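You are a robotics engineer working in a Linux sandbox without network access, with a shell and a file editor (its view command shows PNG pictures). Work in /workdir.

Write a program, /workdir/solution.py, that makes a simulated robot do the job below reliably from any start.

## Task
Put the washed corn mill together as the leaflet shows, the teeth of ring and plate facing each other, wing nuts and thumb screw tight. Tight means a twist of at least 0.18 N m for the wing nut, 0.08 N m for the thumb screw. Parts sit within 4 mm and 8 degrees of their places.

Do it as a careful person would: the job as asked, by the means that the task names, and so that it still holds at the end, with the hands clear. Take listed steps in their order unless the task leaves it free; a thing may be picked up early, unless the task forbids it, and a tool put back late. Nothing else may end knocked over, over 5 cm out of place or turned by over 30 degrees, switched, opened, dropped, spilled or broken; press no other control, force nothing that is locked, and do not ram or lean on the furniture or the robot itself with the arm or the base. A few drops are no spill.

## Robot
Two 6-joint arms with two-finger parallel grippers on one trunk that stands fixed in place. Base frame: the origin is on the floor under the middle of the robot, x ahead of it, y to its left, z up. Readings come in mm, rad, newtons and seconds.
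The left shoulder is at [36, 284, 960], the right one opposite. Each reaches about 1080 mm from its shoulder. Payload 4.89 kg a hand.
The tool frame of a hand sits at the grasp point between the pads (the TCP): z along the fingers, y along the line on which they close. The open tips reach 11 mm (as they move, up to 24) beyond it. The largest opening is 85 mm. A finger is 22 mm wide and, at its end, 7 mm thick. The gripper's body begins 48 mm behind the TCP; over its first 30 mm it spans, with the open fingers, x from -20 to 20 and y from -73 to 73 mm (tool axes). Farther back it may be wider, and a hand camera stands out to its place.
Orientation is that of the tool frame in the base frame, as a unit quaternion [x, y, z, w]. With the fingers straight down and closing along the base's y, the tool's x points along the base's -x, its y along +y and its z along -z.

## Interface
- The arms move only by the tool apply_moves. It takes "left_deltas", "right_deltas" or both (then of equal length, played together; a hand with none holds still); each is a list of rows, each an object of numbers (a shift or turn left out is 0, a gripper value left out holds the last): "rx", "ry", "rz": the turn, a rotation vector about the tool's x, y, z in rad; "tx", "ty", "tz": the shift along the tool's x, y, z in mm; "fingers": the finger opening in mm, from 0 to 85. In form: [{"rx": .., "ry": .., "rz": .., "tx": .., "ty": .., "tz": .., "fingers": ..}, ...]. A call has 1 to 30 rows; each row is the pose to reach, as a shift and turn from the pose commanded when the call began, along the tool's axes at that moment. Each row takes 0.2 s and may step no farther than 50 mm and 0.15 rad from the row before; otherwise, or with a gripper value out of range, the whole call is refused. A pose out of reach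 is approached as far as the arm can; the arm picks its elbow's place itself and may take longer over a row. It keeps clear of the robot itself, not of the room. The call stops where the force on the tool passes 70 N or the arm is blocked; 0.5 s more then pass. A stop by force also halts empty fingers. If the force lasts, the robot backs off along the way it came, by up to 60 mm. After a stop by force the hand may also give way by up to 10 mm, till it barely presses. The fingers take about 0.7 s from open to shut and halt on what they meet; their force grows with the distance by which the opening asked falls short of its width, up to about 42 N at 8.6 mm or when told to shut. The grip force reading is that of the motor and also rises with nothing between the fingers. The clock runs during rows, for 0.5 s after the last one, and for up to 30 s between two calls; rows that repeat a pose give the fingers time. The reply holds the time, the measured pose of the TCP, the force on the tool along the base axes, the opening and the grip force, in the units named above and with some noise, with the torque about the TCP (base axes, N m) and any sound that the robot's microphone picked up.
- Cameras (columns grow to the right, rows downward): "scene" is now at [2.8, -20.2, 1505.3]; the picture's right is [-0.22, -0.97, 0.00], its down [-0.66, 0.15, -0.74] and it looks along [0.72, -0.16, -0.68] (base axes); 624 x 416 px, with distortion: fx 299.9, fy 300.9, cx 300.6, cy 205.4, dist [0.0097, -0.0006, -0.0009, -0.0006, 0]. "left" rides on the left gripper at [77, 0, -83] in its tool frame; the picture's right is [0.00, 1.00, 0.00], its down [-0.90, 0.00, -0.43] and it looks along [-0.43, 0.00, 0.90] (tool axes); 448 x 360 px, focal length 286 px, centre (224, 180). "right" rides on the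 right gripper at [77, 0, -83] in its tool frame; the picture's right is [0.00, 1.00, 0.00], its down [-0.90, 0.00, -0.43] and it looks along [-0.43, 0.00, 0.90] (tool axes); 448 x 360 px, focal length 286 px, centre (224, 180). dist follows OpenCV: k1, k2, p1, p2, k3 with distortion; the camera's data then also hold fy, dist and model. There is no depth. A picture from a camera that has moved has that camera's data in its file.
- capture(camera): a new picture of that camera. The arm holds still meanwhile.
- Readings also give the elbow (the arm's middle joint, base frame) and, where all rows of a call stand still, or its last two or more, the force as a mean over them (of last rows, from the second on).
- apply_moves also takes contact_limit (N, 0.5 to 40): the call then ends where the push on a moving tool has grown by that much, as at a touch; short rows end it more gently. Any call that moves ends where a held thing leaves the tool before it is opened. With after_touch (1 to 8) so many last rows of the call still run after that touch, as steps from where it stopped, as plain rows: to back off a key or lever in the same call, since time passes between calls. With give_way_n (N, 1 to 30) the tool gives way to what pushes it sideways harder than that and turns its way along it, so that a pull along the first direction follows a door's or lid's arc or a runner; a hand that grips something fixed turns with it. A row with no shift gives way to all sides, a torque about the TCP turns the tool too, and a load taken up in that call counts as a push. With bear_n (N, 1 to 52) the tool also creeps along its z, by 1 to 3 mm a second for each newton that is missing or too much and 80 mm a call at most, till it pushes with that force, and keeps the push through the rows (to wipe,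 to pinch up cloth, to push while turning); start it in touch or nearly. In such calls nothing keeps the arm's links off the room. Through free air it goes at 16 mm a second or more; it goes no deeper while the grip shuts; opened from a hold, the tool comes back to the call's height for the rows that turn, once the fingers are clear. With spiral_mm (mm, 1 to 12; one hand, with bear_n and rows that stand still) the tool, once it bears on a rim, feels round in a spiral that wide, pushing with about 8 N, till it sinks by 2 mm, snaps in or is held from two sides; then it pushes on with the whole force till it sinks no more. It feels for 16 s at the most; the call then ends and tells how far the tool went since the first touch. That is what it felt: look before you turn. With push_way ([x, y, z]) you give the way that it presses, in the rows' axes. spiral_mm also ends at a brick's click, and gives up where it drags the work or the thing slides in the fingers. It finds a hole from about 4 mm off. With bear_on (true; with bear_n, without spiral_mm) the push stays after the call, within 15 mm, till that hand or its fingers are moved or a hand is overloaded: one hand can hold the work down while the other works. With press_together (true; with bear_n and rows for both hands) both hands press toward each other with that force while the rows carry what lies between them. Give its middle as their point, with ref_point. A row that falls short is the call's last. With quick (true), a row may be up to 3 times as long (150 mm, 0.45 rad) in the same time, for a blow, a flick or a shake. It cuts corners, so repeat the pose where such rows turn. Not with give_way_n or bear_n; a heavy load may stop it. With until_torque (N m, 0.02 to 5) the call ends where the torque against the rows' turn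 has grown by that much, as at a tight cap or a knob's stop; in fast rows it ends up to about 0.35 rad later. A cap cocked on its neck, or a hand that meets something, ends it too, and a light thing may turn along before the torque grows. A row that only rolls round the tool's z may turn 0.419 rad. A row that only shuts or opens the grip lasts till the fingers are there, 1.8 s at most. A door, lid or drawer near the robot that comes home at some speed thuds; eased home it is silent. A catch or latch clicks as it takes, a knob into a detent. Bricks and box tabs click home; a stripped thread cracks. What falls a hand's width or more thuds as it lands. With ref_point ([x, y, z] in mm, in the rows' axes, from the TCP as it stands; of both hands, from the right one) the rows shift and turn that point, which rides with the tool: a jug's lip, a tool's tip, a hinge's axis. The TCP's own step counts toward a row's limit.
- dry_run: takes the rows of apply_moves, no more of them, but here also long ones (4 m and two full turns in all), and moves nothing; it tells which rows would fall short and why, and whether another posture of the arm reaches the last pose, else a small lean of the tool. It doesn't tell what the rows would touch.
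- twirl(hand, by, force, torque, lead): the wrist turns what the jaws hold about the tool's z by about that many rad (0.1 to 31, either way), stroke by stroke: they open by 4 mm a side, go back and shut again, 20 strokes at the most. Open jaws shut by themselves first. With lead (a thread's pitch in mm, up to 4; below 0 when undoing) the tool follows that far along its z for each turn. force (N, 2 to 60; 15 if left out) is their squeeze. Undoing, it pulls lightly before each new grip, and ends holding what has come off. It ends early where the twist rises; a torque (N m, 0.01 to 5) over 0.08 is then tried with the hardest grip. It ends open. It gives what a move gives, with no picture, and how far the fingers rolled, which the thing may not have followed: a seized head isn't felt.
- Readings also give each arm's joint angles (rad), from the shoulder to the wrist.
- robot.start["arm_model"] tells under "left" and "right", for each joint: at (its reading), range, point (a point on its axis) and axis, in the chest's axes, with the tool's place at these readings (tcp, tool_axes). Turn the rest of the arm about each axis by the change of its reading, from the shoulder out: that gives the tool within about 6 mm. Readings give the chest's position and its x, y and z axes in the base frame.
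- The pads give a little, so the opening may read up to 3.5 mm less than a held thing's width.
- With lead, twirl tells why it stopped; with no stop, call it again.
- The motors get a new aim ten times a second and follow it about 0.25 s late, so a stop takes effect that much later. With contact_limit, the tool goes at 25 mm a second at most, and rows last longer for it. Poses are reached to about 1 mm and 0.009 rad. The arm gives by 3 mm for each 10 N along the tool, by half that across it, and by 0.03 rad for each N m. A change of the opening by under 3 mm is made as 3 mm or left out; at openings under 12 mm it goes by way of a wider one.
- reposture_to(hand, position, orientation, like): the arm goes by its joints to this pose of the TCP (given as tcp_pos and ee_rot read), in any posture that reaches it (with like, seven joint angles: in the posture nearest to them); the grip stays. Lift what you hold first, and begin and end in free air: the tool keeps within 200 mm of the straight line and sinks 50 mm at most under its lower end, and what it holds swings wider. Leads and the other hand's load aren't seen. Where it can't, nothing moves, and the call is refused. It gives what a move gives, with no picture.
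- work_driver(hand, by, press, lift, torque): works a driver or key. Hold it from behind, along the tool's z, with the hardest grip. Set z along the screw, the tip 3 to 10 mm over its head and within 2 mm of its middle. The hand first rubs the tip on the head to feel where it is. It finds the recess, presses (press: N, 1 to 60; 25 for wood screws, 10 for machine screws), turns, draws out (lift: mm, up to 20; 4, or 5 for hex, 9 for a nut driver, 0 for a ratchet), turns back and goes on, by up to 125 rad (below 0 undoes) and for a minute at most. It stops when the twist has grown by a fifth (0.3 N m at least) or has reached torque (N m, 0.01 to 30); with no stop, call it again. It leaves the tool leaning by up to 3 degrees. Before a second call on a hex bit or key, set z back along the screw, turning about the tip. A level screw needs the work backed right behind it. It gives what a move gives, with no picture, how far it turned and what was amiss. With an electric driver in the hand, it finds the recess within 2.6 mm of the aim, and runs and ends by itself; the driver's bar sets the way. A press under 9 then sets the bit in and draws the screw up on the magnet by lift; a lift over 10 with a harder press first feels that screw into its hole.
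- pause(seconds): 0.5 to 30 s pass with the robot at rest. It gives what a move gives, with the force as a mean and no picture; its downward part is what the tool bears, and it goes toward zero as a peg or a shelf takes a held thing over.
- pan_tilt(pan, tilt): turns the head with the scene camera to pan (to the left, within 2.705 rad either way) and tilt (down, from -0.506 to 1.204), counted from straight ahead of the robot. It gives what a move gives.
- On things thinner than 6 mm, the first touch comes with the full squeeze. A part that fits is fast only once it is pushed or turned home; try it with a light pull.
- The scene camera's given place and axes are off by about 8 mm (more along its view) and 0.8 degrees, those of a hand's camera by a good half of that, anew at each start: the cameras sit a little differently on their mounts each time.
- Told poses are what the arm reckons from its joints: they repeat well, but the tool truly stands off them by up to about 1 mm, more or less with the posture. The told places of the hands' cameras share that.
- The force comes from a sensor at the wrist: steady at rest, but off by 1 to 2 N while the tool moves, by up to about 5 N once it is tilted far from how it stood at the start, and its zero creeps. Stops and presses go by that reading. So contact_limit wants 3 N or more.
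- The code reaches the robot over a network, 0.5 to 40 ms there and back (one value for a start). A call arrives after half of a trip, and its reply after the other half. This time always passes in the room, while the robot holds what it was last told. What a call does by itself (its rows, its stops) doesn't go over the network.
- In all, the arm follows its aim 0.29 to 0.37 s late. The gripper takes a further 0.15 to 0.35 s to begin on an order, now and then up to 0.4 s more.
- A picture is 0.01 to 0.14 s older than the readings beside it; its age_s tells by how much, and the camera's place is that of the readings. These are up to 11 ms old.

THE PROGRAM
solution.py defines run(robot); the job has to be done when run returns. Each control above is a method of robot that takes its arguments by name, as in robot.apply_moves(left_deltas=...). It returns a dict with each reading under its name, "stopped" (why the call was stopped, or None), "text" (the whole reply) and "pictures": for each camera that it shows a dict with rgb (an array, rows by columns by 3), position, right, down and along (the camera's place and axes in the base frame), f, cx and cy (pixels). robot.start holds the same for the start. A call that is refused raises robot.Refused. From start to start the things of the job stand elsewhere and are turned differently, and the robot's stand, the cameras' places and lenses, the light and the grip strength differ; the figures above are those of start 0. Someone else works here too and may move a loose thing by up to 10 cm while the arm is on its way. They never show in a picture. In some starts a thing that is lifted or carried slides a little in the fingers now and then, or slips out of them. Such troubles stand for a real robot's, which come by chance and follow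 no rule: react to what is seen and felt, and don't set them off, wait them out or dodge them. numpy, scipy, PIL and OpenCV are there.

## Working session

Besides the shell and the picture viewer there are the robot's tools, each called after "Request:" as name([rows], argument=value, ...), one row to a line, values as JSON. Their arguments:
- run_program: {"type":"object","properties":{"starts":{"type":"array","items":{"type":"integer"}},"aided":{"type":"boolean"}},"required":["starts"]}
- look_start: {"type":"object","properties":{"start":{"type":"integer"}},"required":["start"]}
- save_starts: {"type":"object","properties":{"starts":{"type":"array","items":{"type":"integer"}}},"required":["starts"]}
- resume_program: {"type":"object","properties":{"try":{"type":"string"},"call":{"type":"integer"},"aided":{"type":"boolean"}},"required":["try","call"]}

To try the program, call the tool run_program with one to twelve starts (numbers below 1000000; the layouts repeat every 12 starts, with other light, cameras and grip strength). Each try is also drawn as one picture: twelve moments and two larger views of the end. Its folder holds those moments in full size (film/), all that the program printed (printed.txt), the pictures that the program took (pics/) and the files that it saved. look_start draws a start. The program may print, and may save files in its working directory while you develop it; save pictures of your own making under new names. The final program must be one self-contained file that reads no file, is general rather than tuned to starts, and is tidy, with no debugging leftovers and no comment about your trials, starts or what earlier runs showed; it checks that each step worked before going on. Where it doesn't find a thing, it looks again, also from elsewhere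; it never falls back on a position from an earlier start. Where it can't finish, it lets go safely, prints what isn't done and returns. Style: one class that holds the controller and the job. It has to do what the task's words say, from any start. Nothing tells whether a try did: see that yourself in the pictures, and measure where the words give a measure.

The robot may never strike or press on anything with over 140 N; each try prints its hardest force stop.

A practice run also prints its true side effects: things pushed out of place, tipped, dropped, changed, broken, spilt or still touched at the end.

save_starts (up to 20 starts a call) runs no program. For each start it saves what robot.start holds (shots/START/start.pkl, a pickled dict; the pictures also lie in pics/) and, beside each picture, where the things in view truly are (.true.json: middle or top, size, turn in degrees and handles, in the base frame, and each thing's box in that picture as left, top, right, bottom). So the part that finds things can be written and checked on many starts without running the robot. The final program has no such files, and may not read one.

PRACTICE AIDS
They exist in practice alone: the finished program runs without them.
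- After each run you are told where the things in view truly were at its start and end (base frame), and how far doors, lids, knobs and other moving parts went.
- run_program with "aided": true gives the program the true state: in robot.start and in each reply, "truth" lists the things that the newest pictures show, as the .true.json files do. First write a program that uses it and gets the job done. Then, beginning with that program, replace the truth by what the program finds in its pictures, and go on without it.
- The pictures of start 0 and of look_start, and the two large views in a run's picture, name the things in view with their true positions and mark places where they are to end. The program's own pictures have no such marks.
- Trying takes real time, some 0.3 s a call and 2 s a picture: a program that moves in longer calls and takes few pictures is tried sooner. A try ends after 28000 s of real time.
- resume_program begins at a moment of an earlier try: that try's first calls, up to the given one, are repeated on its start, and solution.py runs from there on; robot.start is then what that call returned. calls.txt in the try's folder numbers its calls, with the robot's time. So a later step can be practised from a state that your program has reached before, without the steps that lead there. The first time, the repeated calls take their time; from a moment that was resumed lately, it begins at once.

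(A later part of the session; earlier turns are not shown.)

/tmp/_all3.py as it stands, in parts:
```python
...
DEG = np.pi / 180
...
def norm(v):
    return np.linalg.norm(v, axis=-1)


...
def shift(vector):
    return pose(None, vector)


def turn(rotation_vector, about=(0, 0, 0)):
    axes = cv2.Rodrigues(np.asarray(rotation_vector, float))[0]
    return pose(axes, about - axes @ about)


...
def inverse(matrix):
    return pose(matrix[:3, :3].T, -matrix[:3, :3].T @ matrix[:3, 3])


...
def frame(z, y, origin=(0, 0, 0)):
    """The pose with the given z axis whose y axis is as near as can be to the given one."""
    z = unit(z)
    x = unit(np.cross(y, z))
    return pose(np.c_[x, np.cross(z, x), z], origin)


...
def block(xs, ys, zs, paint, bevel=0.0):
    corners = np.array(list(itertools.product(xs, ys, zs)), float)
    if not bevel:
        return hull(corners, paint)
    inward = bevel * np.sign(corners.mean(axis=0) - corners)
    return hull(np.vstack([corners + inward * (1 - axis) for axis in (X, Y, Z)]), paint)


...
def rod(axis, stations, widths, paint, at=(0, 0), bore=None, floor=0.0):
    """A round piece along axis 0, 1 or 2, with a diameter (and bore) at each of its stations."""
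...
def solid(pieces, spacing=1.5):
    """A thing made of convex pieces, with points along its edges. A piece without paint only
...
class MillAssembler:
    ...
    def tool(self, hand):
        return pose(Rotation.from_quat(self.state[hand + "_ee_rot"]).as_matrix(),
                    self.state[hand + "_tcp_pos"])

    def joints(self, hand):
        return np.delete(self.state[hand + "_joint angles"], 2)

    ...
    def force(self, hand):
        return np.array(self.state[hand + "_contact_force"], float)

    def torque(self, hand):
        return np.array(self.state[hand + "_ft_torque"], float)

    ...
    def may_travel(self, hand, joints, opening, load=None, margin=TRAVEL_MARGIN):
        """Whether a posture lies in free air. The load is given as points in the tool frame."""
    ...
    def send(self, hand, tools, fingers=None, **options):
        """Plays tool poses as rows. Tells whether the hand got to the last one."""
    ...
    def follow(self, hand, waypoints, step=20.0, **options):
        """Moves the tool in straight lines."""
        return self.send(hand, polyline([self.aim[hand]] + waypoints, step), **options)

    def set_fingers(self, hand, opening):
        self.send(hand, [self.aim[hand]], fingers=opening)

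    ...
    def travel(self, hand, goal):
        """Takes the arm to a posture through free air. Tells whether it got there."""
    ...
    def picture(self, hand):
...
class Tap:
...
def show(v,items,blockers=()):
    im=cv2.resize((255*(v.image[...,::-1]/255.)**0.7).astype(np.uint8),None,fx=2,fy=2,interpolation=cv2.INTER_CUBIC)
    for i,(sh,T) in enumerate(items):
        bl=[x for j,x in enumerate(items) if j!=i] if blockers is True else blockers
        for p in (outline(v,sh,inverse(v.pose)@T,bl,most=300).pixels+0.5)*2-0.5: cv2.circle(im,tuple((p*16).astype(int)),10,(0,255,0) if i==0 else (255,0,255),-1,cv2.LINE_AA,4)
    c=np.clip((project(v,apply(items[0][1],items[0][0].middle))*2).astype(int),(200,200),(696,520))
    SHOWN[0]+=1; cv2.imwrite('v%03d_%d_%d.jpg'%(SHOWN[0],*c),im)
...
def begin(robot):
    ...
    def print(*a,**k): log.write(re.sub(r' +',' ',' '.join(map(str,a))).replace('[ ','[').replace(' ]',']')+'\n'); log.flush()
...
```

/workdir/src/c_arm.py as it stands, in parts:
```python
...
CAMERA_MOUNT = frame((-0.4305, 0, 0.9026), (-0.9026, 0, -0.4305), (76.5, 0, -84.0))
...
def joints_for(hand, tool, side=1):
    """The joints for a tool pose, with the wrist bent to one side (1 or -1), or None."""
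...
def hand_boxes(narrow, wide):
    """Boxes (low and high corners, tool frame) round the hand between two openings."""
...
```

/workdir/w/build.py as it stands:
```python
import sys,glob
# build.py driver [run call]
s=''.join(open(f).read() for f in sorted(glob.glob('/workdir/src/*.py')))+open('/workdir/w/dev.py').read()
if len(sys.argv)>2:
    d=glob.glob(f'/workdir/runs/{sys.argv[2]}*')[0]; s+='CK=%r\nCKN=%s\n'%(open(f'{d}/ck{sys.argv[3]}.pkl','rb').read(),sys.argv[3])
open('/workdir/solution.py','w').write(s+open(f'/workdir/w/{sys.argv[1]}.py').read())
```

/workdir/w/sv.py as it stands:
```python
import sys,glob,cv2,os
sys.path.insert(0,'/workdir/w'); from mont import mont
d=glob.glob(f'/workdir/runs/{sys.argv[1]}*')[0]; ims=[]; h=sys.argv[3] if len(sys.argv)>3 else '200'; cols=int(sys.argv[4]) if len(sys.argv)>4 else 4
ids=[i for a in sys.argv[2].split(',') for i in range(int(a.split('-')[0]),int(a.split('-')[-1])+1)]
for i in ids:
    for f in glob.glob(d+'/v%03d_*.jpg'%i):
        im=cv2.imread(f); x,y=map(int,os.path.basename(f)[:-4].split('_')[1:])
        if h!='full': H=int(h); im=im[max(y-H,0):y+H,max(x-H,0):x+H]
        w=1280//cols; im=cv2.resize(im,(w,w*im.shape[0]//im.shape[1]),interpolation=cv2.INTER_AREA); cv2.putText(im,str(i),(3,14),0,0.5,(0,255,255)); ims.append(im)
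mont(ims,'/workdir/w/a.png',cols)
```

```bash
cd /workdir; cat $(ls -d runs/* | tail -1)/log.txt | cut -c1-220 | head -230
```

```text
##### wing nut
examined wing nut 2 0.61 at [102.1 -324.2 7.9] up [-0.01 1. 0.04] err [-0.1 0.2 1.1]
 plan NONE
 stopover [-100. 210. 0.] [0. 1. 0.] onward l 6.6 w34 ox-8 d7.0 | lean70 az149 s-1 c3.8 | lean19 az-165 s1 c3.0 first NONE 1
 stopover [-140. -140. 0.] [0. 1. 0.] onward l 7.5 w34 ox-5 d4.5 | lean59 az-170 s1 c1.3 | lean29 az104 s1 c2.0 first r 4.0 w34 ox0 d4.5 | lean2 az152 s1 c4.6 | lean0 az9 s1 c4.5 1
 pre-grasp 0.65 0.58 [-0.15 0.3 0.01] [0.01 0.02 -0.23] at [101.9 -323.9 7.9] up [-0.01 1. 0.04] err [-0.3 0.4 1.1]
[190] apply_moves stopped in row 3 (right hand): the force on the tool changed by as much as was asked; the commanded pose now lies on the row's line, as far along as the tool got
Setback: the fingers did not get round the wing nut.
[191] apply_moves right hand out of reach, approached as far as the arm can: row 13 (row 13: joint 3 at its end (1 is at the shoulder); short by 8.0 mm and 0.0 rad)
examined wing nut 2 0.6 at [101.8 -324. 7.9] up [-0.01 1. 0.] err [-0.4 0.3 1.1]
 plan NONE
 stopover [-100. 210. 0.] [0. 1. 0.] onward l 6.6 w34 ox-8 d7.0 | lean70 az149 s-1 c3.8 | lean19 az-165 s1 c3.0 first NONE 1
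 stopover [-140. -140. 0.] [0. 1. 0.] onward l 7.5 w34 ox-5 d4.5 | lean59 az-170 s1 c1.3 | lean29 az104 s1 c2.0 first NONE 1
 stopover [10. 280. 0.] [0. 1. 0.] onward l 6.6 w34 ox-8 d7.0 | lean70 az-170 s-1 c3.8 | lean19 az-165 s1 c3.0 first NONE 0
Setback: there is no way to take hold of the wing nut.
examined wing nut 2 0.55 at [102. -323.7 8.2] up [-0.01 1. -0.04] err [-0.2 0.6 1.4]
 plan NONE
 stopover [-100. 210. 0.] [0. 1. 0.] onward l 6.6 w34 ox-8 d7.0 | lean70 az149 s-1 c3.8 | lean19 az-165 s1 c3.0 first NONE 1
 stopover [-140. -140. 0.] [0. 1. 0.] onward l 7.5 w34 ox-5 d4.5 | lean59 az-170 s1 c1.3 | lean29 az104 s1 c2.0 first NONE 1
 stopover [10. 280. 0.] [0. 1. 0.] onward l 6.6 w34 ox-8 d7.0 | lean70 az-170 s-1 c3.8 | lean19 az-165 s1 c3.0 first NONE 0
Setback: there is no way to take hold of the wing nut.
examined wing nut 2 0.53 at [101.9 -323.9 8.1] up [0.01 1. 0.02] err [-0.3 0.5 1.4]
 plan NONE
 stopover [-100. 210. 0.] [0. 1. 0.] onward l 6.6 w34 ox-8 d7.0 | lean70 az149 s-1 c3.8 | lean19 az-165 s1 c3.0 first NONE 1
 stopover [-140. -140. 0.] [0. 1. 0.] onward l 7.5 w34 ox-5 d4.5 | lean59 az-170 s1 c1.3 | lean29 az104 s1 c2.0 first r 4.4 w34 ox0 d4.5 | lean1 az152 s1 c4.5 | lean0 az-125 s1 c4.5 1
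 pre-grasp 0.62 0.55 [0.24 0.2 -0.03] [0.01 0.03 -0.56] at [102.1 -323.7 7.7] up [0.01 1. 0.02] err [-0.1 0.6 0.9]
[215] apply_moves stopped in row 3 (right hand): the force on the tool changed by as much as was asked; the commanded pose now lies on the row's line, as far along as the tool got
Setback: the fingers did not get round the wing nut.
examined wing nut 2 0.59 at [101.8 -323.8 7.7] up [0.02 1. -0.08] err [-0.4 0.5 0.9]
 plan NONE
 stopover [-100. 210. 0.] [0. 1. 0.] onward l 6.6 w34 ox-8 d7.0 | lean70 az149 s-1 c3.8 | lean19 az-165 s1 c3.0 first NONE 1
 stopover [-140. -140. 0.] [0. 1. 0.] onward l 7.5 w34 ox-5 d4.5 | lean59 az-170 s1 c1.3 | lean29 az104 s1 c2.0 first r 4.7 w34 ox-8 d4.5 | lean5 az152 s1 c4.0 | lean10 az9 s1 c4.0 1
 pre-grasp 0.67 0.61 [-0.31 0.04 -0.04] [-0.01 -0.01 -0.17] at [101.5 -323.8 7.6] up [0.02 1. -0.08] err [-0.7 0.5 0.8]
[226] apply_moves stopped in row 3 (right hand): the force on the tool changed by as much as was asked; the commanded pose now lies on the row's line, as far along as the tool got
Setback: the fingers did not get round the wing nut.
examined wing nut 1 0.5 at [102.3 -323. 6.3] up [0.03 1. 0.] err [0.1 1.4 -0.5]
 plan NONE
 stopover [-100. 210. 0.] [0. 1. 0.] onward l 6.6 w34 ox-8 d7.0 | lean70 az149 s-1 c3.8 | lean19 az-165 s1 c3.0 first NONE 1
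 stopover [-140. -140. 0.] [0. 1. 0.] onward l 7.5 w34 ox-5 d4.5 | lean59 az-170 s1 c1.3 | lean29 az104 s1 c2.0 first NONE 1
 stopover [10. 280. 0.] [0. 1. 0.] onward l 6.6 w34 ox-8 d7.0 | lean70 az-170 s-1 c3.8 | lean19 az-165 s1 c3.0 first NONE 0
Setback: there is no way to take hold of the wing nut.
examined wing nut 2 0.59 at [102. -324.1 8.2] up [0.01 1. 0.02] err [-0.2 0.2 1.4]
 plan NONE
 stopover [-100. 210. 0.] [0. 1. 0.] onward l 6.6 w34 ox-8 d7.0 | lean70 az149 s-1 c3.8 | lean19 az-165 s1 c3.0 first NONE 1
 stopover [-140. -140. 0.] [0. 1. 0.] onward l 7.5 w34 ox-5 d4.5 | lean59 az-170 s1 c1.3 | lean29 az104 s1 c2.0 first r 4.3 w34 ox0 d4.5 | lean1 az152 s1 c4.6 | lean0 az-125 s1 c4.5 1
 pre-grasp 0.63 0.56 [-0.06 0.36 -0.01] [0. 0.02 -0.76] at [101.9 -323.9 7.7] up [0.01 1. 0.02] err [-0.3 0.4 0.9]
[241] apply_moves stopped in row 3 (right hand): the force on the tool changed by as much as was asked; the commanded pose now lies on the row's line, as far along as the tool got
Setback: the fingers did not get round the wing nut.
examined wing nut 1 0.52 at [102.3 -323.2 6.5] up [0.03 1. 0.02] err [0.1 1.1 -0.3]
 plan NONE
 stopover [-100. 210. 0.] [0. 1. 0.] onward l 6.6 w34 ox-8 d7.0 | lean70 az149 s-1 c3.8 | lean19 az-165 s1 c3.0 first NONE 1
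 stopover [-140. -140. 0.] [0. 1. 0.] onward l 7.5 w34 ox-5 d4.5 | lean59 az-170 s1 c1.3 | lean29 az104 s1 c2.0 first r 4.4 w34 ox5 d4.5 | lean1 az152 s1 c4.3 | lean0 az-125 s1 c4.5 1
 pre-grasp 0.59 0.52 [-0.7 -0.41 -0.] [-0. 0.03 -1.11] at [101.5 -323.8 7.7] up [0.03 1. 0.02] err [-0.7 0.5 0.9]
[251] apply_moves stopped in row 3 (right hand): the force on the tool changed by as much as was asked; the commanded pose now lies on the row's line, as far along as the tool got
Setback: the fingers did not get round the wing nut.
[252] apply_moves right hand out of reach, approached as far as the arm can: row 4 (row 4: joint 3 at its end (1 is at the shoulder); short by 7.0 mm and 0.017 rad)
[253] apply_moves right hand out of reach, approached as far as the arm can: row 4 (row 4: joint 3 at its end (1 is at the shoulder); short by 7.0 mm and 0.0 rad)
examined wing nut 2 0.59 at [101.8 -323.8 8.3] up [-0. 1. -0.03] err [-0.4 0.5 1.5]
 plan NONE
 stopover [-100. 210. 0.] [0. 1. 0.] onward l 6.6 w34 ox-8 d7.0 | lean70 az149 s-1 c3.8 | lean19 az-165 s1 c3.0 first NONE 1
 stopover [-140. -140. 0.] [0. 1. 0.] onward l 7.5 w34 ox-5 d4.5 | lean59 az-170 s1 c1.3 | lean29 az104 s1 c2.0 first NONE 1
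 stopover [10. 280. 0.] [0. 1. 0.] onward l 6.6 w34 ox-8 d7.0 | lean70 az-170 s-1 c3.8 | lean19 az-165 s1 c3.0 first NONE 0
Setback: there is no way to take hold of the wing nut.
examined wing nut 2 0.57 at [102. -323.9 8.4] up [-0.04 1. 0.] err [-0.3 0.5 1.6]
 plan NONE
 stopover [-100. 210. 0.] [0. 1. 0.] onward l 6.6 w34 ox-8 d7.0 | lean70 az149 s-1 c3.8 | lean19 az-165 s1 c3.0 first NONE 1
 stopover [-140. -140. 0.] [0. 1. 0.] onward l 7.5 w34 ox-5 d4.5 | lean59 az-170 s1 c1.3 | lean29 az104 s1 c2.0 first NONE 1
 stopover [10. 280. 0.] [0. 1. 0.] onward l 6.6 w34 ox-8 d7.0 | lean70 az-170 s-1 c3.8 | lean19 az-165 s1 c3.0 first NONE 0
Setback: there is no way to take hold of the wing nut.
FAILED the wing nut could not be fitted
== checkpoint 267 clock 687.5 cpu 50 pic 23
##### wing nut
examined wing nut 2 0.64 at [-33. -396.3 8.1] up [-0.01 1. 0.] err [-0.3 0.3 1.3]
 plan NONE
 stopover [-100. 210. 0.] [0. 1. 0.] onward l 5.2 w34 ox-8 d7.0 | lean59 az-150 s1 c2.9 | lean29 az179 s1 c5.5 first r 3.6 w34 ox5 d4.5 | lean9 az-46 s1 c3.5 | lean10 az-149 s1 c3.5 1
 pre-grasp 0.68 0.61 [0.17 0.29 0.02] [0.01 -0. -0.17] at [-32.8 -396. 7.5] up [-0.01 1. 0.] err [-0.2 0.6 0.7]
 at grasp [0.08 -0.35 0.42 -0. -0. -0.01] [-0.5 -0.5 1.2]
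 closed 34 34.0 20.6 [0. -0.4 1.1]
 lifted 34.0 [-0.3 -0.4 -0.2] [0.09 -0.03 -0.05]
 in hand 0.69 0.69 [-0.57 -0.17 0.83] [0.27 -0.28 -0.28] at [-101.1 210.2 27.6] up [-0. 1. -0.01] err [0.8 1. -0.1]
[284] apply_moves stopped in row 7 (right hand): the force on the tool changed by as much as was asked; the commanded pose now lies on the row's line, as far along as the tool got
 laid [-0.26 -0.57 -0.74] [1. -0.3 1.3]
examined wing nut 2 0.52 at [-102.2 211.5 6.7] up [0.28 0.96 -0.04] err [-0.3 0.3 -0.1]
 plan l 5.5 w34 ox-8 d7.0 | lean52 az-150 s1 c2.2 | lean39 az179 s1 c5.5
 pre-grasp 0.56 0.49 [-0.04 0.08 -0.18] [-0. -0.01 -0.05] at [-102.2 211.6 7.4] up [0.28 0.96 -0.04] err [-0.4 0.3 0.6]
 at grasp [-0.1 0.03 -0.1 0. 0. -0.] [2.8 -2.7 1.]
 closed 34 33.3 21.1 [2.4 -2.9 0.8]
 lifted 33.3 [1.9 -2.8 0.2] [0.24 0.13 0.45]
 in hand 0.62 0.62 [-0.95 0.27 1.89] [-0.14 -2.06 0.05] at [-50.5 58.5 165.8] up [-0.02 -0.04 1.] err [1.1 0.1 -1.]
 drift [0.28 -0.65 -0.38] clearance 0
[306] apply_moves stopped in row 11 (left hand): the force on the tool changed by as much as was asked; the commanded pose now lies on the row's line, as far along as the tool got
 pushed [0. 0.] gap 10.7 skew [0.03 0.06 0.03] [0.23 -0.41 -0.] [1.5 -2.1 2.9]
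 in hand 0.65 0.65 [-0.94 -0.12 0.5] [0.09 -3.7 0.15] at [-51.9 57.5 157.2] up [-0.02 -0.06 1.] err [1.7 0.2 -0.6]
 drift [0.2 -0.56 -0.61] clearance 0
[311] apply_moves stopped in row 8 (left hand): the force on the tool changed by as much as was asked; the commanded pose now lies on the row's line, as far along as the tool got
 pushed [-1.4 0.] gap 12.6 skew [-0.04 0.04 -0.03] [-0.35 -0.43 0.] [0.8 -2. 2.5]
[315] apply_moves stopped in row 10 (left hand): the force on the tool changed by as much as was asked; the commanded pose now lies on the row's line, as far along as the tool got
 pushed [1.4 0.] gap 7.3 skew [-0.04 0.04 -0.03] [-2.24 2.87 0.] [-8.2 7.3 2.1]
 inspect 2 0.65 0.65 mill 0.56 [0.09 -0.32 7.03] [-0.51 0.43 0.] at [-52. 58.4 151.5] up [-0.01 0.01 1.] err [-0.4 0. -0.2]
 absent spacer [0.35 0.18 0.39]
== checkpoint 324 clock 815.4 cpu 56 pic 34
 turning left 0 [0.32 1.01 0.65 1.66 1.57 1.9]
 stroke 7.0 159 0 [1.1 0.4 0.1] [0.06 -0.05 0.01] 21.8
 stroke 7.0 0 0 [-1.3 0. 0.5] [0.06 0.02 0.01] 21.8
 stroke 6.5 0 0 [0.2 0.1 -0.1] [0.03 -0.01 0.03] 21.8
 stroke 6.0 0 0 [0.6 0.3 -0.4] [0. -0.01 0.02] 21.8
 stroke 5.5 0 0 [0.2 0. 0.] [0.05 -0.03 0.03] 21.8
 stroke 5.0 0 0 [-0.2 0.2 0.] [0.02 -0.09 0.02] 21.8
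 stroke 4.5 0 0 [0.7 -0.1 -0.8] [0.03 -0.04 0.02] 21.8
 stroke 4.0 0 0 [-0.1 0.4 0.4] [0.04 -0.03 0.02] 21.8
 stroke 3.5 0 0 [-0.1 0.1 -0.2] [0.01 -0.07 0.02] 21.8
 stroke 3.0 0 0 [-0.3 0.1 -0.3] [0. -0.05 0.] 21.8
 stroke 2.5 0 0 [-0.1 0.1 0.] [0.03 -0.09 0.] 21.8
 stroke 2.0 0 0 [-0.1 0.6 0.2] [-0.02 -0.06 0.02] 21.8
[377] apply_moves stopped in row 25 (left hand): the torque grew by the amount asked; the commanded pose is now the measured one
 stroke 1.5 0 23 [-0.2 -0.4 -0.4] [0.08 -0.05 0.] 21.5
 firm 0.04 0.18 [0. -0.03 0.18] [-0.8 0.2 0.2] 4.1
 firm 0.08 0.19 [-0.04 -0.08 0.19] [-0.2 0.1 -0.2] 4.4
 firm 0.12 0.2 [0.07 -0.06 0.2] [-0.1 -0.2 -0.1] 4.4
 firm 0.16 0.22 [-0.01 -0.08 0.22] [-0.7 0. 0.1] 4.4
 firm 0.2 0.29 [0.03 0. 0.29] [-0.1 -0.1 0.5] 4.4
 firm 0.24 0.3 [-0.06 -0.08 0.3] [-0.6 0.1 0.1] 4.8
 firm 0.28 0.33 [0.14 -0.06 0.33] [0.3 -0.5 -0.1] 5.2
 firm 0.32 0.35 [-0.09 -0.11 0.35] [-0.6 0.5 0.1] 5.5
 released 0.3601473629254973
 inspect 2 0.62 0.62 mill 0.57 [0.02 0.07 0.55] [-0.04 0.34 -0.] at [-52.1 58.7 145.1] up [-0. -0.01 1.] err [-0.5 0.3 -0.7]
 absent spacer [0.34 0.11 0.39]
== checkpoint 396 clock 948.8 cpu 57 pic 36
##### spacer
examined spacer 2 0.76 at [-16.8 -312.3 13.6] up [1. -0.02 0.] err [-0.9 0.3 0.8]
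 plan r 4.9 w27 ox8 d4.5 | lean15 az162 s1 c2.3 | lean0 az89 s1 c3.1
 pre-grasp 0.56 0.53 [0.47 0.07 -0.24] [0.01 -0. 1.98] at [-16.3 -312.2 13.3] up [1. -0.02 0.] err [-0.5 0.4 0.6]
 at grasp [-0.18 0.09 0.04 0. -0. 0.] [0.5 0. 0.6]
 closed 27.2 25.5 20.8 [0. 0.1 0.8]
 lifted 25.5 [0.3 -0.2 0.2] [0.03 0.02 -0.01]
 in hand 0.6 0.6 [-0.69 0.32 1.14] [-0.05 -0.38 0.14] at [-0.1 -167.6 148.9] up [0.96 -0.28 0.01] err [0. -1. -0.9]
 drift [0.33 0.79 1.53] clearance 0
[415] apply_moves stopped in row 16 (right hand): the force on the tool changed by as much as was asked; the commanded pose now lies on the row's line, as far along as the tool got
 pushed [0. 0.] gap 17.3 skew [0.03 -0.01 -0.] [-0.11 0. -0.76] [1.5 1.2 -3.3]
 in hand 0.55 0.55 [-0.12 0.02 0.22] [-0.05 -1.44 -0.05] at [0.4 -131. 150.4] up [0.96 -0.28 0.02] err [-0.4 -0.4 -0.4]
 drift [0.64 0.69 0.58] clearance 0
[420] apply_moves stopped in row 10 (right hand): the force on the tool changed by as much as was asked; the commanded pose now lies on the row's line, as far along as the tool got
 pushed [-1.4 0.] gap 1.0 skew [0.07 0.03 0.02] [-0.08 0. -1.41] [0.7 0.8 -2.3]
 inspect 2 0.75 0.75 mill 0.61 [0.12 -1.25 -0.31] [0.88 -0. 0.18] at [0.1 -112.4 149.5] up [0.96 -0.28 -0.02] err [-0.6 0.1 0.7]
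 absent crank [0.24 0.25 0.2]
== checkpoint 429 clock 1023.1 cpu 64 pic 43
##### crank
examined lid 2 0.4 at [46. -180. 17.6] up [0.01 0. 1.] err [0.1 0.5 0.8]
 plan NONE
 stopover [-100. 210. 0.] [0. 0. 1.] onward NONE first r 1.2 w23 ox2 d11.0 | lean10 az-94 s1 c5.1 | lean10 az180 s1 c6.0 0
 pre-grasp 0.68 0.57 [0.15 0.27 -0.1] [0.01 0.08 0.01] at [46.2 -179.7 18.2] up [0.01 0. 1.] err [0.2 0.7 1.4]
 at grasp [0.35 0.02 0.64 -0. -0. -0.] [-0.1 -0.5 0.8]
 closed 23.6 23.7 20.9 [-0.7 -0.5 1.4]
 lifted 23.7 [0.1 -0.7 -0.7] [0.1 0.03 -0.03]
 in hand 0.68 0.68 [-0.39 -0.2 0.19] [0.95 -0.24 0.32] at [-103. 210.4 36.4] up [-0.02 -0.01 1.] err [-0.1 0.2 0.7]
 laid [-0.02 0.25 -0.21] [-0.5 -0.1 4.1]
examined crank 2 0.34 at [45.1 -330.6 89.7] up [-0.02 0.02 1.] err [-0.1 -0.1 -0.1]
 plan r 3.3 w26 ox4 d11.0 | lean18 az-177 s1 c5.4 | lean19 az179 s1 c1.4
 pre-grasp 0.63 0.3 [0.03 -0.25 0.17] [0.1 0.08 -0.1] at [45. -330.7 89.8] up [-0.02 0.02 1.] err [-0.2 -0.3 0.]
 at grasp [-0.21 -0.23 -0.31 -0. 0. -0.01] [0.1 -0.3 0.5]
 closed 26 25.5 21.5 [1.2 -0.9 1.8]
 lifted 25.5 [0.1 -0.3 -1.5] [0.02 0.05 0.01]
 in hand 0.32 0.32 [-0.09 0.23 -0.15] [-0.84 -0.84 -0.02] at [0. -201.1 104.3] up [0.01 -0.01 1.] err [-6.9 -0.5 -0.5]
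 drift [0.6 1.02 0.43] clearance 0
[469] apply_moves stopped in row 17 (right hand): the force on the tool changed by as much as was asked; the commanded pose now lies on the row's line, as far along as the tool got
 pushed [0. 0.] gap 0.8 skew [-0.01 -0.04 -0.05] [0.12 -0. -0.55] [0.4 -2. 0.8]
 inspect 2 0.65 0.65 mill 0.66 [0.12 -0.16 -0.35] [0.73 1.73 -0.36] at [-1.4 -157. 104.7] up [-0.03 0.01 1.] err [-1.3 -0.4 -0.1]
 absent thumb screw [0.26 0.24 0.28]
== checkpoint 477 clock 1135.7 cpu 71 pic 53
##### thumb screw
examined thumb screw 2 0.49 at [-107. -222.8 7.1] up [0.17 0.98 -0.13] err [0. -0. 1.4]
 plan r 7.3 w23 ox-9 d7.0 | lean57 az-150 s1 c1.3 | lean38 az-164 s1 c4.2
 pre-grasp 0.67 0.64 [-0.52 -0.01 -0.05] [0.01 -0. -2.54] at [-107.6 -222.6 5.8] up [0.17 0.98 -0.13] err [-0.6 0.1 0.1]
 at grasp [0.07 -0.07 0.28 0. -0. -0.] [1.4 1.1 0.5]
 closed 23.6 24.1 21.4 [1.3 1. 0.8]
 lifted 24.1 [1.6 0.4 -0.4] [-0.08 0.13 0.04]
 in hand 0.71 0.71 [0.09 -0.07 1.61] [0.11 1.06 -0.05] at [4. -126.9 196.2] up [0. 0.04 1.] err [1.2 0.6 0.4]
 drift [0.14 0.64 0.29] clearance 0
[495] apply_moves stopped in row 10 (right hand): the force on the tool changed by as much as was asked; the commanded pose now lies on the row's line, as far along as the tool got
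 pushed [0. 0.] gap 6.8 skew [0.01 0.06 0.02] [0.13 0.16 -0.] [2.5 0.3 -3.6]
 in hand 0.69 0.69 [-0.39 -0.05 0.63] [-0.09 -1.07 -0.01] at [1.9 -127. 189.7] up [0.02 0. 1.] err [1.1 0.6 -0.]
 drift [0.08 0.46 0.67] clearance 0
 pushed [-1.4 0.] gap 8.5 skew [0.14 -0.09 0.08] [0.15 0.61 0.] [1.1 0.2 2.8]
 pushed [1.4 0.] gap 6.0 skew [0.14 -0.09 0.08] [0.48 0.17 -0.01] [1.2 -0.8 -0.9]
 inspect 2 0.6 0.6 mill 0.66 [0.76 0.2 6.67] [1.59 0.83 -0.04] at [1.8 -127.5 184.8] up [0.05 0.03 1.] err [0. -0.9 0.]
 absent hopper [0.15 0.15 0.16]
== checkpoint 511 clock 1200.6 cpu 74 pic 60
 turning right 0 [0.15 1. 0.57 1.57 1.57 -1.9]
 stroke 6.7 14 0 [-0.1 -0.4 0.4] [0.04 -0.03 0.01] 18.5
 stroke 6.2 0 0 [-0.5 -0.8 0.6] [0.06 -0.03 -0.01] 18.5
 stroke 5.7 0 0 [0.1 -0.8 0.] [0.11 0.02 0.02] 18.5
 stroke 5.2 0 0 [-0.3 -0.8 1.] [0.02 -0.04 0.] 18.5
 stroke 4.7 0 0 [-0.7 -1. 1.1] [0.08 -0.08 0.02] 18.5
 stroke 4.2 0 0 [0. -0.9 0.3] [0.11 0.03 0.] 18.5
 stroke 3.7 0 0 [-0.6 -1.4 0.4] [0.11 -0.08 0.] 18.5
 stroke 3.2 0 0 [-0.4 -1.3 0.6] [0.04 -0.04 0.01] 18.5
 stroke 2.7 0 0 [-0.1 -0.8 0.9] [0.05 0.01 0.] 18.5
 stroke 2.2 0 0 [-0.2 -0.9 0.6] [0.1 -0.02 0.] 18.5
 stroke 1.7 0 0 [0.1 -0.7 -0.2] [0.06 0.03 0.03] 18.5
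[560] apply_moves stopped in row 26 (right hand): the torque grew by the amount asked; the commanded pose is now the measured one
 stroke 1.2 0 0 [0. -1.3 1.2] [0.13 0.04 0.03] 19.2
 firm 0.04 0.09 [0.05 -0.01 0.07] [-0.2 -0.7 0.7] 4.4
 firm 0.08 0.09 [0.03 -0.04 0.07] [-0.4 -0.5 0.7] 4.4
 firm 0.12 0.12 [0.07 -0.03 0.1] [-0.3 -0.7 0.6] 4.4
 firm 0.16 0.13 [0.07 -0.02 0.11] [-0.2 -0.8 0.5] 4.4
 firm 0.2 0.161 [-0.04 0.03 0.14] [0.4 -1. 0.5] 4.4
 released 0.16018944217731548
 inspect 2 0.66 0.66 mill 0.68 [-0.56 -0.85 0.83] [-0.96 -1.2 0.01] at [0.3 -128.3 179.] up [-0. 0.01 1.] err [-0.4 -0.7 0.2]
 absent hopper [0.13 0.13 0.12]
== checkpoint 576 clock 1328.5 cpu 75 pic 62
##### hopper
examined hopper 2 0.68 at [-126.1 -363.7 38.2] up [-0. 0. 1.] err [-0.4 0.1 0.5]
 plan r 0.9 w4 ox-0 d11.0 | lean0 az138 s1 c6.0 | lean0 az13 s1 c6.0
 pre-grasp 0.69 0.64 [0.27 0.04 0.08] [0.11 0.02 -0.01] at [-125.8 -363.8 38.] up [-0. -0. 1.] err [-0.1 0. 0.3]
 at grasp [0.06 -0.04 0.09 -0. -0.01 0.] [0.2 -0.7 0.6]
 closed 4.2 5.5 19.8 [-0.8 -0.7 3.1]
 lifted 5.5 [0. -0.7 -0.8] [0.1 0.04 -0.03]
 in hand 0.59 0.61 [-0.46 3.47 1.7] [-1.82 -0.2 -1.11] at [-2. -44.7 237.] up [0.03 -0. 1.] err [0.4 -0.1 0.2]
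 drift [0.33 0.03 -0.31] clearance 0
[593] apply_moves stopped in row 10 (right hand): the force on the tool changed by as much as was asked; the commanded pose now lies on the row's line, as far along as the tool got
 pushed [0. 0.] gap 0.0 skew [-0.02 -0.06 -0.] [-0.36 -0.35 0.] [0.1 -0.5 1.2]
 inspect 2 0.68 0.68 mill 0.64 [0.05 -1.27 0.78] [-0.51 -0.05 0.] at [0. -46. 215.] up [-0. 0.01 1.] err [-0.6 -0.5 1.2]
 absent lid [0.39 0.39 0.39]
== checkpoint 601 clock 1371.3 cpu 78 pic 68
##### lid
examined lid 2 0.54 at [-101. 209.6 17.5] up [-0. 0.01 1.] err [-0.2 -0.7 0.7]
 plan r 1.0 w23 ox-0 d11.0 | lean9 az-174 s1 c6.0 | lean9 az-136 s1 c6.0
 pre-grasp 0.64 0.45 [-0.23 0.57 -0.52] [-0.2 -0.05 0.03] at [-101.3 210.2 17.9] up [-0. 0.01 1.] err [-0.4 -0. 1.2]
 at grasp [-0.21 -0.59 -0.04 0. -0. 0.] [0.6 -0.6 0.3]
 closed 23.6 23.7 20.9 [0.3 -0.7 0.8]
```

```bash
cd /workdir && cat runs/022_start6/log.txt | cut -c1-220 | tail -n +231; python w/sv.py 022 1-3,74,78-81 full 3
```

```text
 lifted 23.7 [0.2 -0.4 -0.3] [0.04 0.06 0.01]
 in hand 0.61 0.61 [-0.29 -0.62 -0.04] [0.37 -0.06 0.01] at [-0.2 -45.2 281.5] up [-0.01 -0.01 1.] err [-0.8 0.4 0.7]
 drift [-0.21 0.85 -1.13] clearance 0
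[621] apply_moves stopped in row 7 (right hand): the force on the tool changed by as much as was asked; the commanded pose now lies on the row's line, as far along as the tool got
 pushed [0. 0.] gap 1.5 skew [0.15 0.09 0.01] [-0.07 0.19 -0.] [0.3 -0.5 1.7]
 inspect 2 0.56 0.56 mill 0.63 [-0.57 0.89 -0.85] [0.62 -0.45 0.] at [-0.7 -44.9 262.2] up [0.01 -0. 1.] err [-0.3 -0.3 0.4]
 absent cup [0.31 0.29 0.34]
== checkpoint 629 clock 1435.1 cpu 81 pic 74
##### cup
examined cup 2 0.47 at [-99.8 43.5 16.6] up [0. 0. 1.] err [-0.3 0.3 -0.1]
 plan r 10.1 w60 ox-2 d7.0 | lean79 az-106 s-1 c6.0 | lean79 az179 s-1 c2.4
 pre-grasp 0.45 0.43 [0.1 -0.82 -0.21] [0.02 0.03 -0.05] at [-99.7 42.7 17.5] up [0. 0. 1.] err [-0.2 -0.6 0.7]
 at grasp [0.24 -0.95 1.02 0. 0. 0.] [1.2 0.3 1.2]
 closed 60 59.2 20.5 [0.8 0.6 1.]
 lifted 59.2 [0.7 0.8 0.3] [-0.18 0.12 0.04]
 in hand 0.18 0.18 [10.12 -0.96 -6.05] [0.09 1.51 0.19] at [-5.5 21.5 53.1] up [-0.01 -0.02 1.] err [-6. 0. 11.3]
 drift [-0.39 -0.35 0.58] clearance 0
[651] apply_moves stopped in row 6 (right hand): the force on the tool changed by as much as was asked; the commanded pose now lies on the row's line, as far along as the tool got
 pushed [0. 0.] gap 1.2 skew [0.07 -0.11 0.02] [-0.01 0.5 -0.] [1.4 1.4 1.]
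 inspect 0 0.0 0.0 mill 0.0 [-0.39 0.15 1.79] [-0.16 -0.1 0.] at [-0.4 21.2 29.7] up [-0. -0. 1.] err [-0.9 -0.3 0.9]
found cup [0. 0.27 0.] at [6.1 21.6 35.6] up [0.98 -0. 0.2] err [5.6 0.2 6.8]
Traceback (most recent call last):
 File "solution.py", line 2113, in run
 try: m.fit(p)
 ~~~~~^^^
 File "solution.py", line 2025, in fit
 self.examine(part)
 ~~~~~~~~~~~~^^^^^^
 File "solution.py", line 1469, in examine
 score, where = recognise(kind, spot, views, self.bench, self.neighbours(part, spot), 3, hunches)
 ~~~~~~~~~^^^^^^^^^^^^^^^^^^^^^^^^^^^^^^^^^^^^^^^^^^^^^^^^^^^^^^^^^^^^^^^^^^^^^^^^
 File "solution.py", line 1062, in recognise
 views, best = best_views(views, spot, kind.shape.radius), (0.0, None)
 ~~~~~~~~~~^^^^^^^^^^^^^^^^^^^^^^^^^^^^^^^^
 File "solution.py", line 952, in best_views
 while len(chosen) < count and worth.max() > 0:
 ~~~~~~~~~^^
ValueError: zero-size array to reduction operation maximum which has no identity
```

View /workdir/w/a.png

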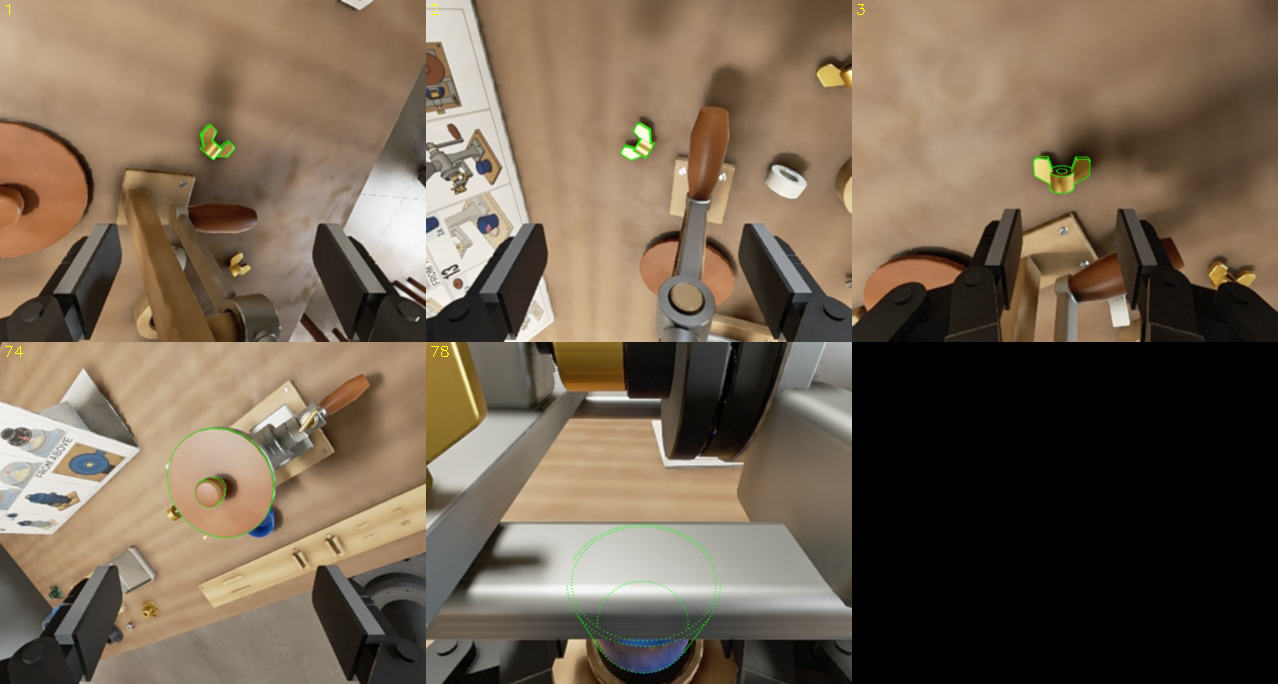

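```bash
cd /workdir && sed -n '188,192p;490,500p' runs/022_start6/calls.txt | cut -c1-200; cat > w/t8.py <<'EOF'

def run(robot):
    m=begin(robot); h='right'; m.aim[h]=m.tool(h); T=m.tool(h); print(inverse(m.bench)@T, m.joints(h))
    f0,t0=m.force(h),m.torque(h)
    for i in range(16):
        g=shift(-1.5*Z)@m.aim[h]; m.send(h,[g]*3); f=m.force(h)-f0; t=m.torque(h)-t0
        print((m.tool(h)-T)[:3,3],f,t,'tool',f@T[:3,:3],t@T[:3,:3])
        if norm(f)>12: break
    m.robot.capture(camera='scene'); m.robot.capture(camera='right')
EOF
cp runs/014_start6/ck177.pkl runs/022_start6/ck189.pkl; python w/build.py t8 022_start6 189 && python -c "import solution"
```

```text
188 442.6 s apply_moves
189 442.6 s capture
190 443.7 s apply_moves
191 448.0 s apply_moves
192 454.9 s apply_moves
490 1162.6 s apply_moves
491 1168.5 s apply_moves
492 1169.5 s apply_moves
493 1169.5 s capture
494 1170.8 s apply_moves
495 1173.6 s apply_moves
496 1174.6 s pause
497 1175.5 s apply_moves
498 1175.5 s capture
499 1176.7 s apply_moves
500 1178.5 s apply_moves
```

Request:
resume_program(try="022_start6", call=189, aided=true)

```text
start 6: the program ran to its end; ended at 451 s after 8 calls; force stops 0; side effects: cm crank is still touched; picture: runs/023_start6/film.png
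truly, at the start (base frame, mm): feed auger middle [828.0, 288.0, 756.0], turned 178.0 degrees; grinding ring middle [673.0, -9.0, 777.0], turned -90.0 degrees; grinding plate middle [881.0, 90.0, 749.0], turned -90.0 degrees; brass collar middle [751.0, 90.0, 751.0], turned 23.0 degrees; yoke middle [846.0, 174.0, 758.0], turned 84.0 degrees; nylon spacer middle [863.0, -343.0, 753.0], turned -106.0 degrees; crank middle [925.0, -359.0, 830.0], turned -90.0 degrees; hopper middle [753.0, -394.0, 778.0], turned -2.0 degrees; wooden hopper lid middle [925.0, -211.0, 757.0], turned 25.0 degrees; small enamel cup middle [780.0, 13.0, 757.0], turned -81.0 degrees; wing nut middle [981.0, -355.0, 747.0], turned 63.0 degrees; thumb screw middle [772.0, -253.0, 746.0], turned -61.0 degrees
truly, at the end (base frame, mm): feed auger middle [880.0, -81.0, 889.0], turned -90.0 degrees; grinding ring middle [880.0, -27.0, 889.0], turned -90.0 degrees; grinding plate middle [880.0, -14.0, 888.0], turned -90.0 degrees; brass collar middle [880.0, 3.0, 888.0], turned -90.0 degrees; yoke middle [879.0, 41.0, 884.0], turned -90.0 degrees; nylon spacer middle [863.0, -343.0, 753.0], turned -106.0 degrees; crank middle [921.0, -359.0, 830.0], turned -90.0 degrees; hopper middle [753.0, -394.0, 778.0], turned -2.0 degrees; wooden hopper lid middle [925.0, -211.0, 757.0], turned 25.0 degrees; small enamel cup middle [780.0, 13.0, 757.0], turned -81.0 degrees; wing nut middle [981.0, -355.0, 747.0], turned 63.0 degrees; wing nut middle [846.0, -427.0, 747.0], turned 43.0 degrees; thumb screw middle [772.0, -253.0, 746.0], turned -61.0 degrees; leaflet middle [1212.0, -247.0, 873.0], turned -88.0 degrees
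```

```bash
cd /workdir; cat $(ls -d runs/* | tail -1)/log.txt | cut -c1-220 | head -60
```

```text
[[0.89 -0.45 0.01 95.8]
 [-0.45 -0.89 -0. -324.76]
 [0.01 -0. -1. 75.49]
 [0. 0. 0. 1.]] [-0.08 1.33 0.25 1.59 1.57 -2.75]
[-1.1 -0.2 -0.4] [-0.6 -0.7 3.4] [0.11 0.11 -0.1] tool [-0.18 0.89 -3.4] [0.05 -0.15 0.1]
[-2.2 0. -1.] [4.7 -0.1 4.] [0.04 0.52 -0.13] tool [4.27 -2.05 -3.95] [-0.2 -0.48 0.13]
[-0.5 0.1 -0.3] [-4.6 -0.6 7.4] [0.15 -0.03 -0.05] tool [-3.76 2.6 -7.44] [0.15 -0.04 0.05]
[-1.5 0. -0.8] [2.3 1. 8.2] [0.07 0.55 -0.1] tool [1.68 -1.95 -8.18] [-0.19 -0.52 0.1]
[-1.4 0.3 -0.9] [1.6 -0.3 10.8] [0.21 0.62 -0.1] tool [1.67 -0.48 -10.78] [-0.09 -0.65 0.1]
[-1.4 0.2 -0.8] [0.3 1.1 12.4] [0.13 0.6 -0.11] tool [-0.11 -1.15 -12.4] [-0.16 -0.59 0.11]
```

```bash
cd /workdir && cat > w/t8.py <<'EOF'

def run(robot):
    m=begin(robot); h='right'
    T=frame(-Z,Y,(560,-200,1050)); m.travel(h,joints_for(h,T)); m.set_fingers(h,40)
    C=frame(-Y,-Z,(560,120,1170)); best=None
    for a in np.arange(0,360,90):
        for s in(1,-1):
            j=joints_for('left',C@turn(a*DEG*Z)@inverse(CAMERA_MOUNT),s)
            if j is not None and best is None and m.may_travel('left',j,85): best=j
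    print(best, m.travel('left',best))
    lo,hi=hand_boxes(40,40); B=solid([block(*zip(a,b),'steel') for a,b in zip(lo[10:],hi[10:])]+[rod(2,(-242,-132),88,'steel')])
    for a in(0,-60,-90,90):
        m.follow(h,[T@turn(a*DEG*Z)]*2); v=m.picture('left'); show(v,[(B,m.tool(h))])
EOF
python w/build.py t8 && python -c "import solution"
```

```text
(no output)
```

Request:
run_program(starts=[6], aided=true)

```text
start 6: the program ran to its end; ended at 20 s after 11 calls; force stops 0; side effects: none; picture: runs/024_start6/film.png
truly, at the start (base frame, mm): feed auger middle [828.0, 288.0, 756.0], turned 178.0 degrees; grinding ring middle [673.0, -9.0, 777.0], turned -90.0 degrees; grinding plate middle [881.0, 90.0, 749.0], turned -90.0 degrees; brass collar middle [751.0, 90.0, 751.0], turned 23.0 degrees; yoke middle [846.0, 174.0, 758.0], turned 84.0 degrees; nylon spacer middle [863.0, -343.0, 753.0], turned -106.0 degrees; crank middle [925.0, -359.0, 830.0], turned -90.0 degrees; hopper middle [753.0, -394.0, 778.0], turned -2.0 degrees; wooden hopper lid middle [925.0, -211.0, 757.0], turned 25.0 degrees; small enamel cup middle [780.0, 13.0, 757.0], turned -81.0 degrees; wing nut middle [981.0, -355.0, 747.0], turned 63.0 degrees; thumb screw middle [772.0, -253.0, 746.0], turned -61.0 degrees
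truly, at the end (base frame, mm): feed auger middle [828.0, 288.0, 756.0], turned 178.0 degrees; grinding ring middle [673.0, -9.0, 777.0], turned -90.0 degrees; grinding plate middle [881.0, 90.0, 749.0], turned -90.0 degrees; brass collar middle [751.0, 90.0, 751.0], turned 23.0 degrees; yoke middle [846.0, 174.0, 758.0], turned 84.0 degrees; nylon spacer middle [863.0, -343.0, 753.0], turned -106.0 degrees; hopper middle [753.0, -394.0, 778.0], turned -2.0 degrees; wooden hopper lid middle [925.0, -211.0, 757.0], turned 25.0 degrees; small enamel cup middle [780.0, 13.0, 757.0], turned -81.0 degrees; wing nut middle [846.0, -427.0, 747.0], turned 43.0 degrees; thumb screw middle [772.0, -253.0, 746.0], turned -61.0 degrees
```

```bash
cd /workdir && cat $(ls -d runs/* | tail -1)/log.txt | cut -c1-220 | head; python w/sv.py 024 1-4 full 2
```

```text
[0.11 0.4 2.03 2.2 -0.46 1.32] True
```

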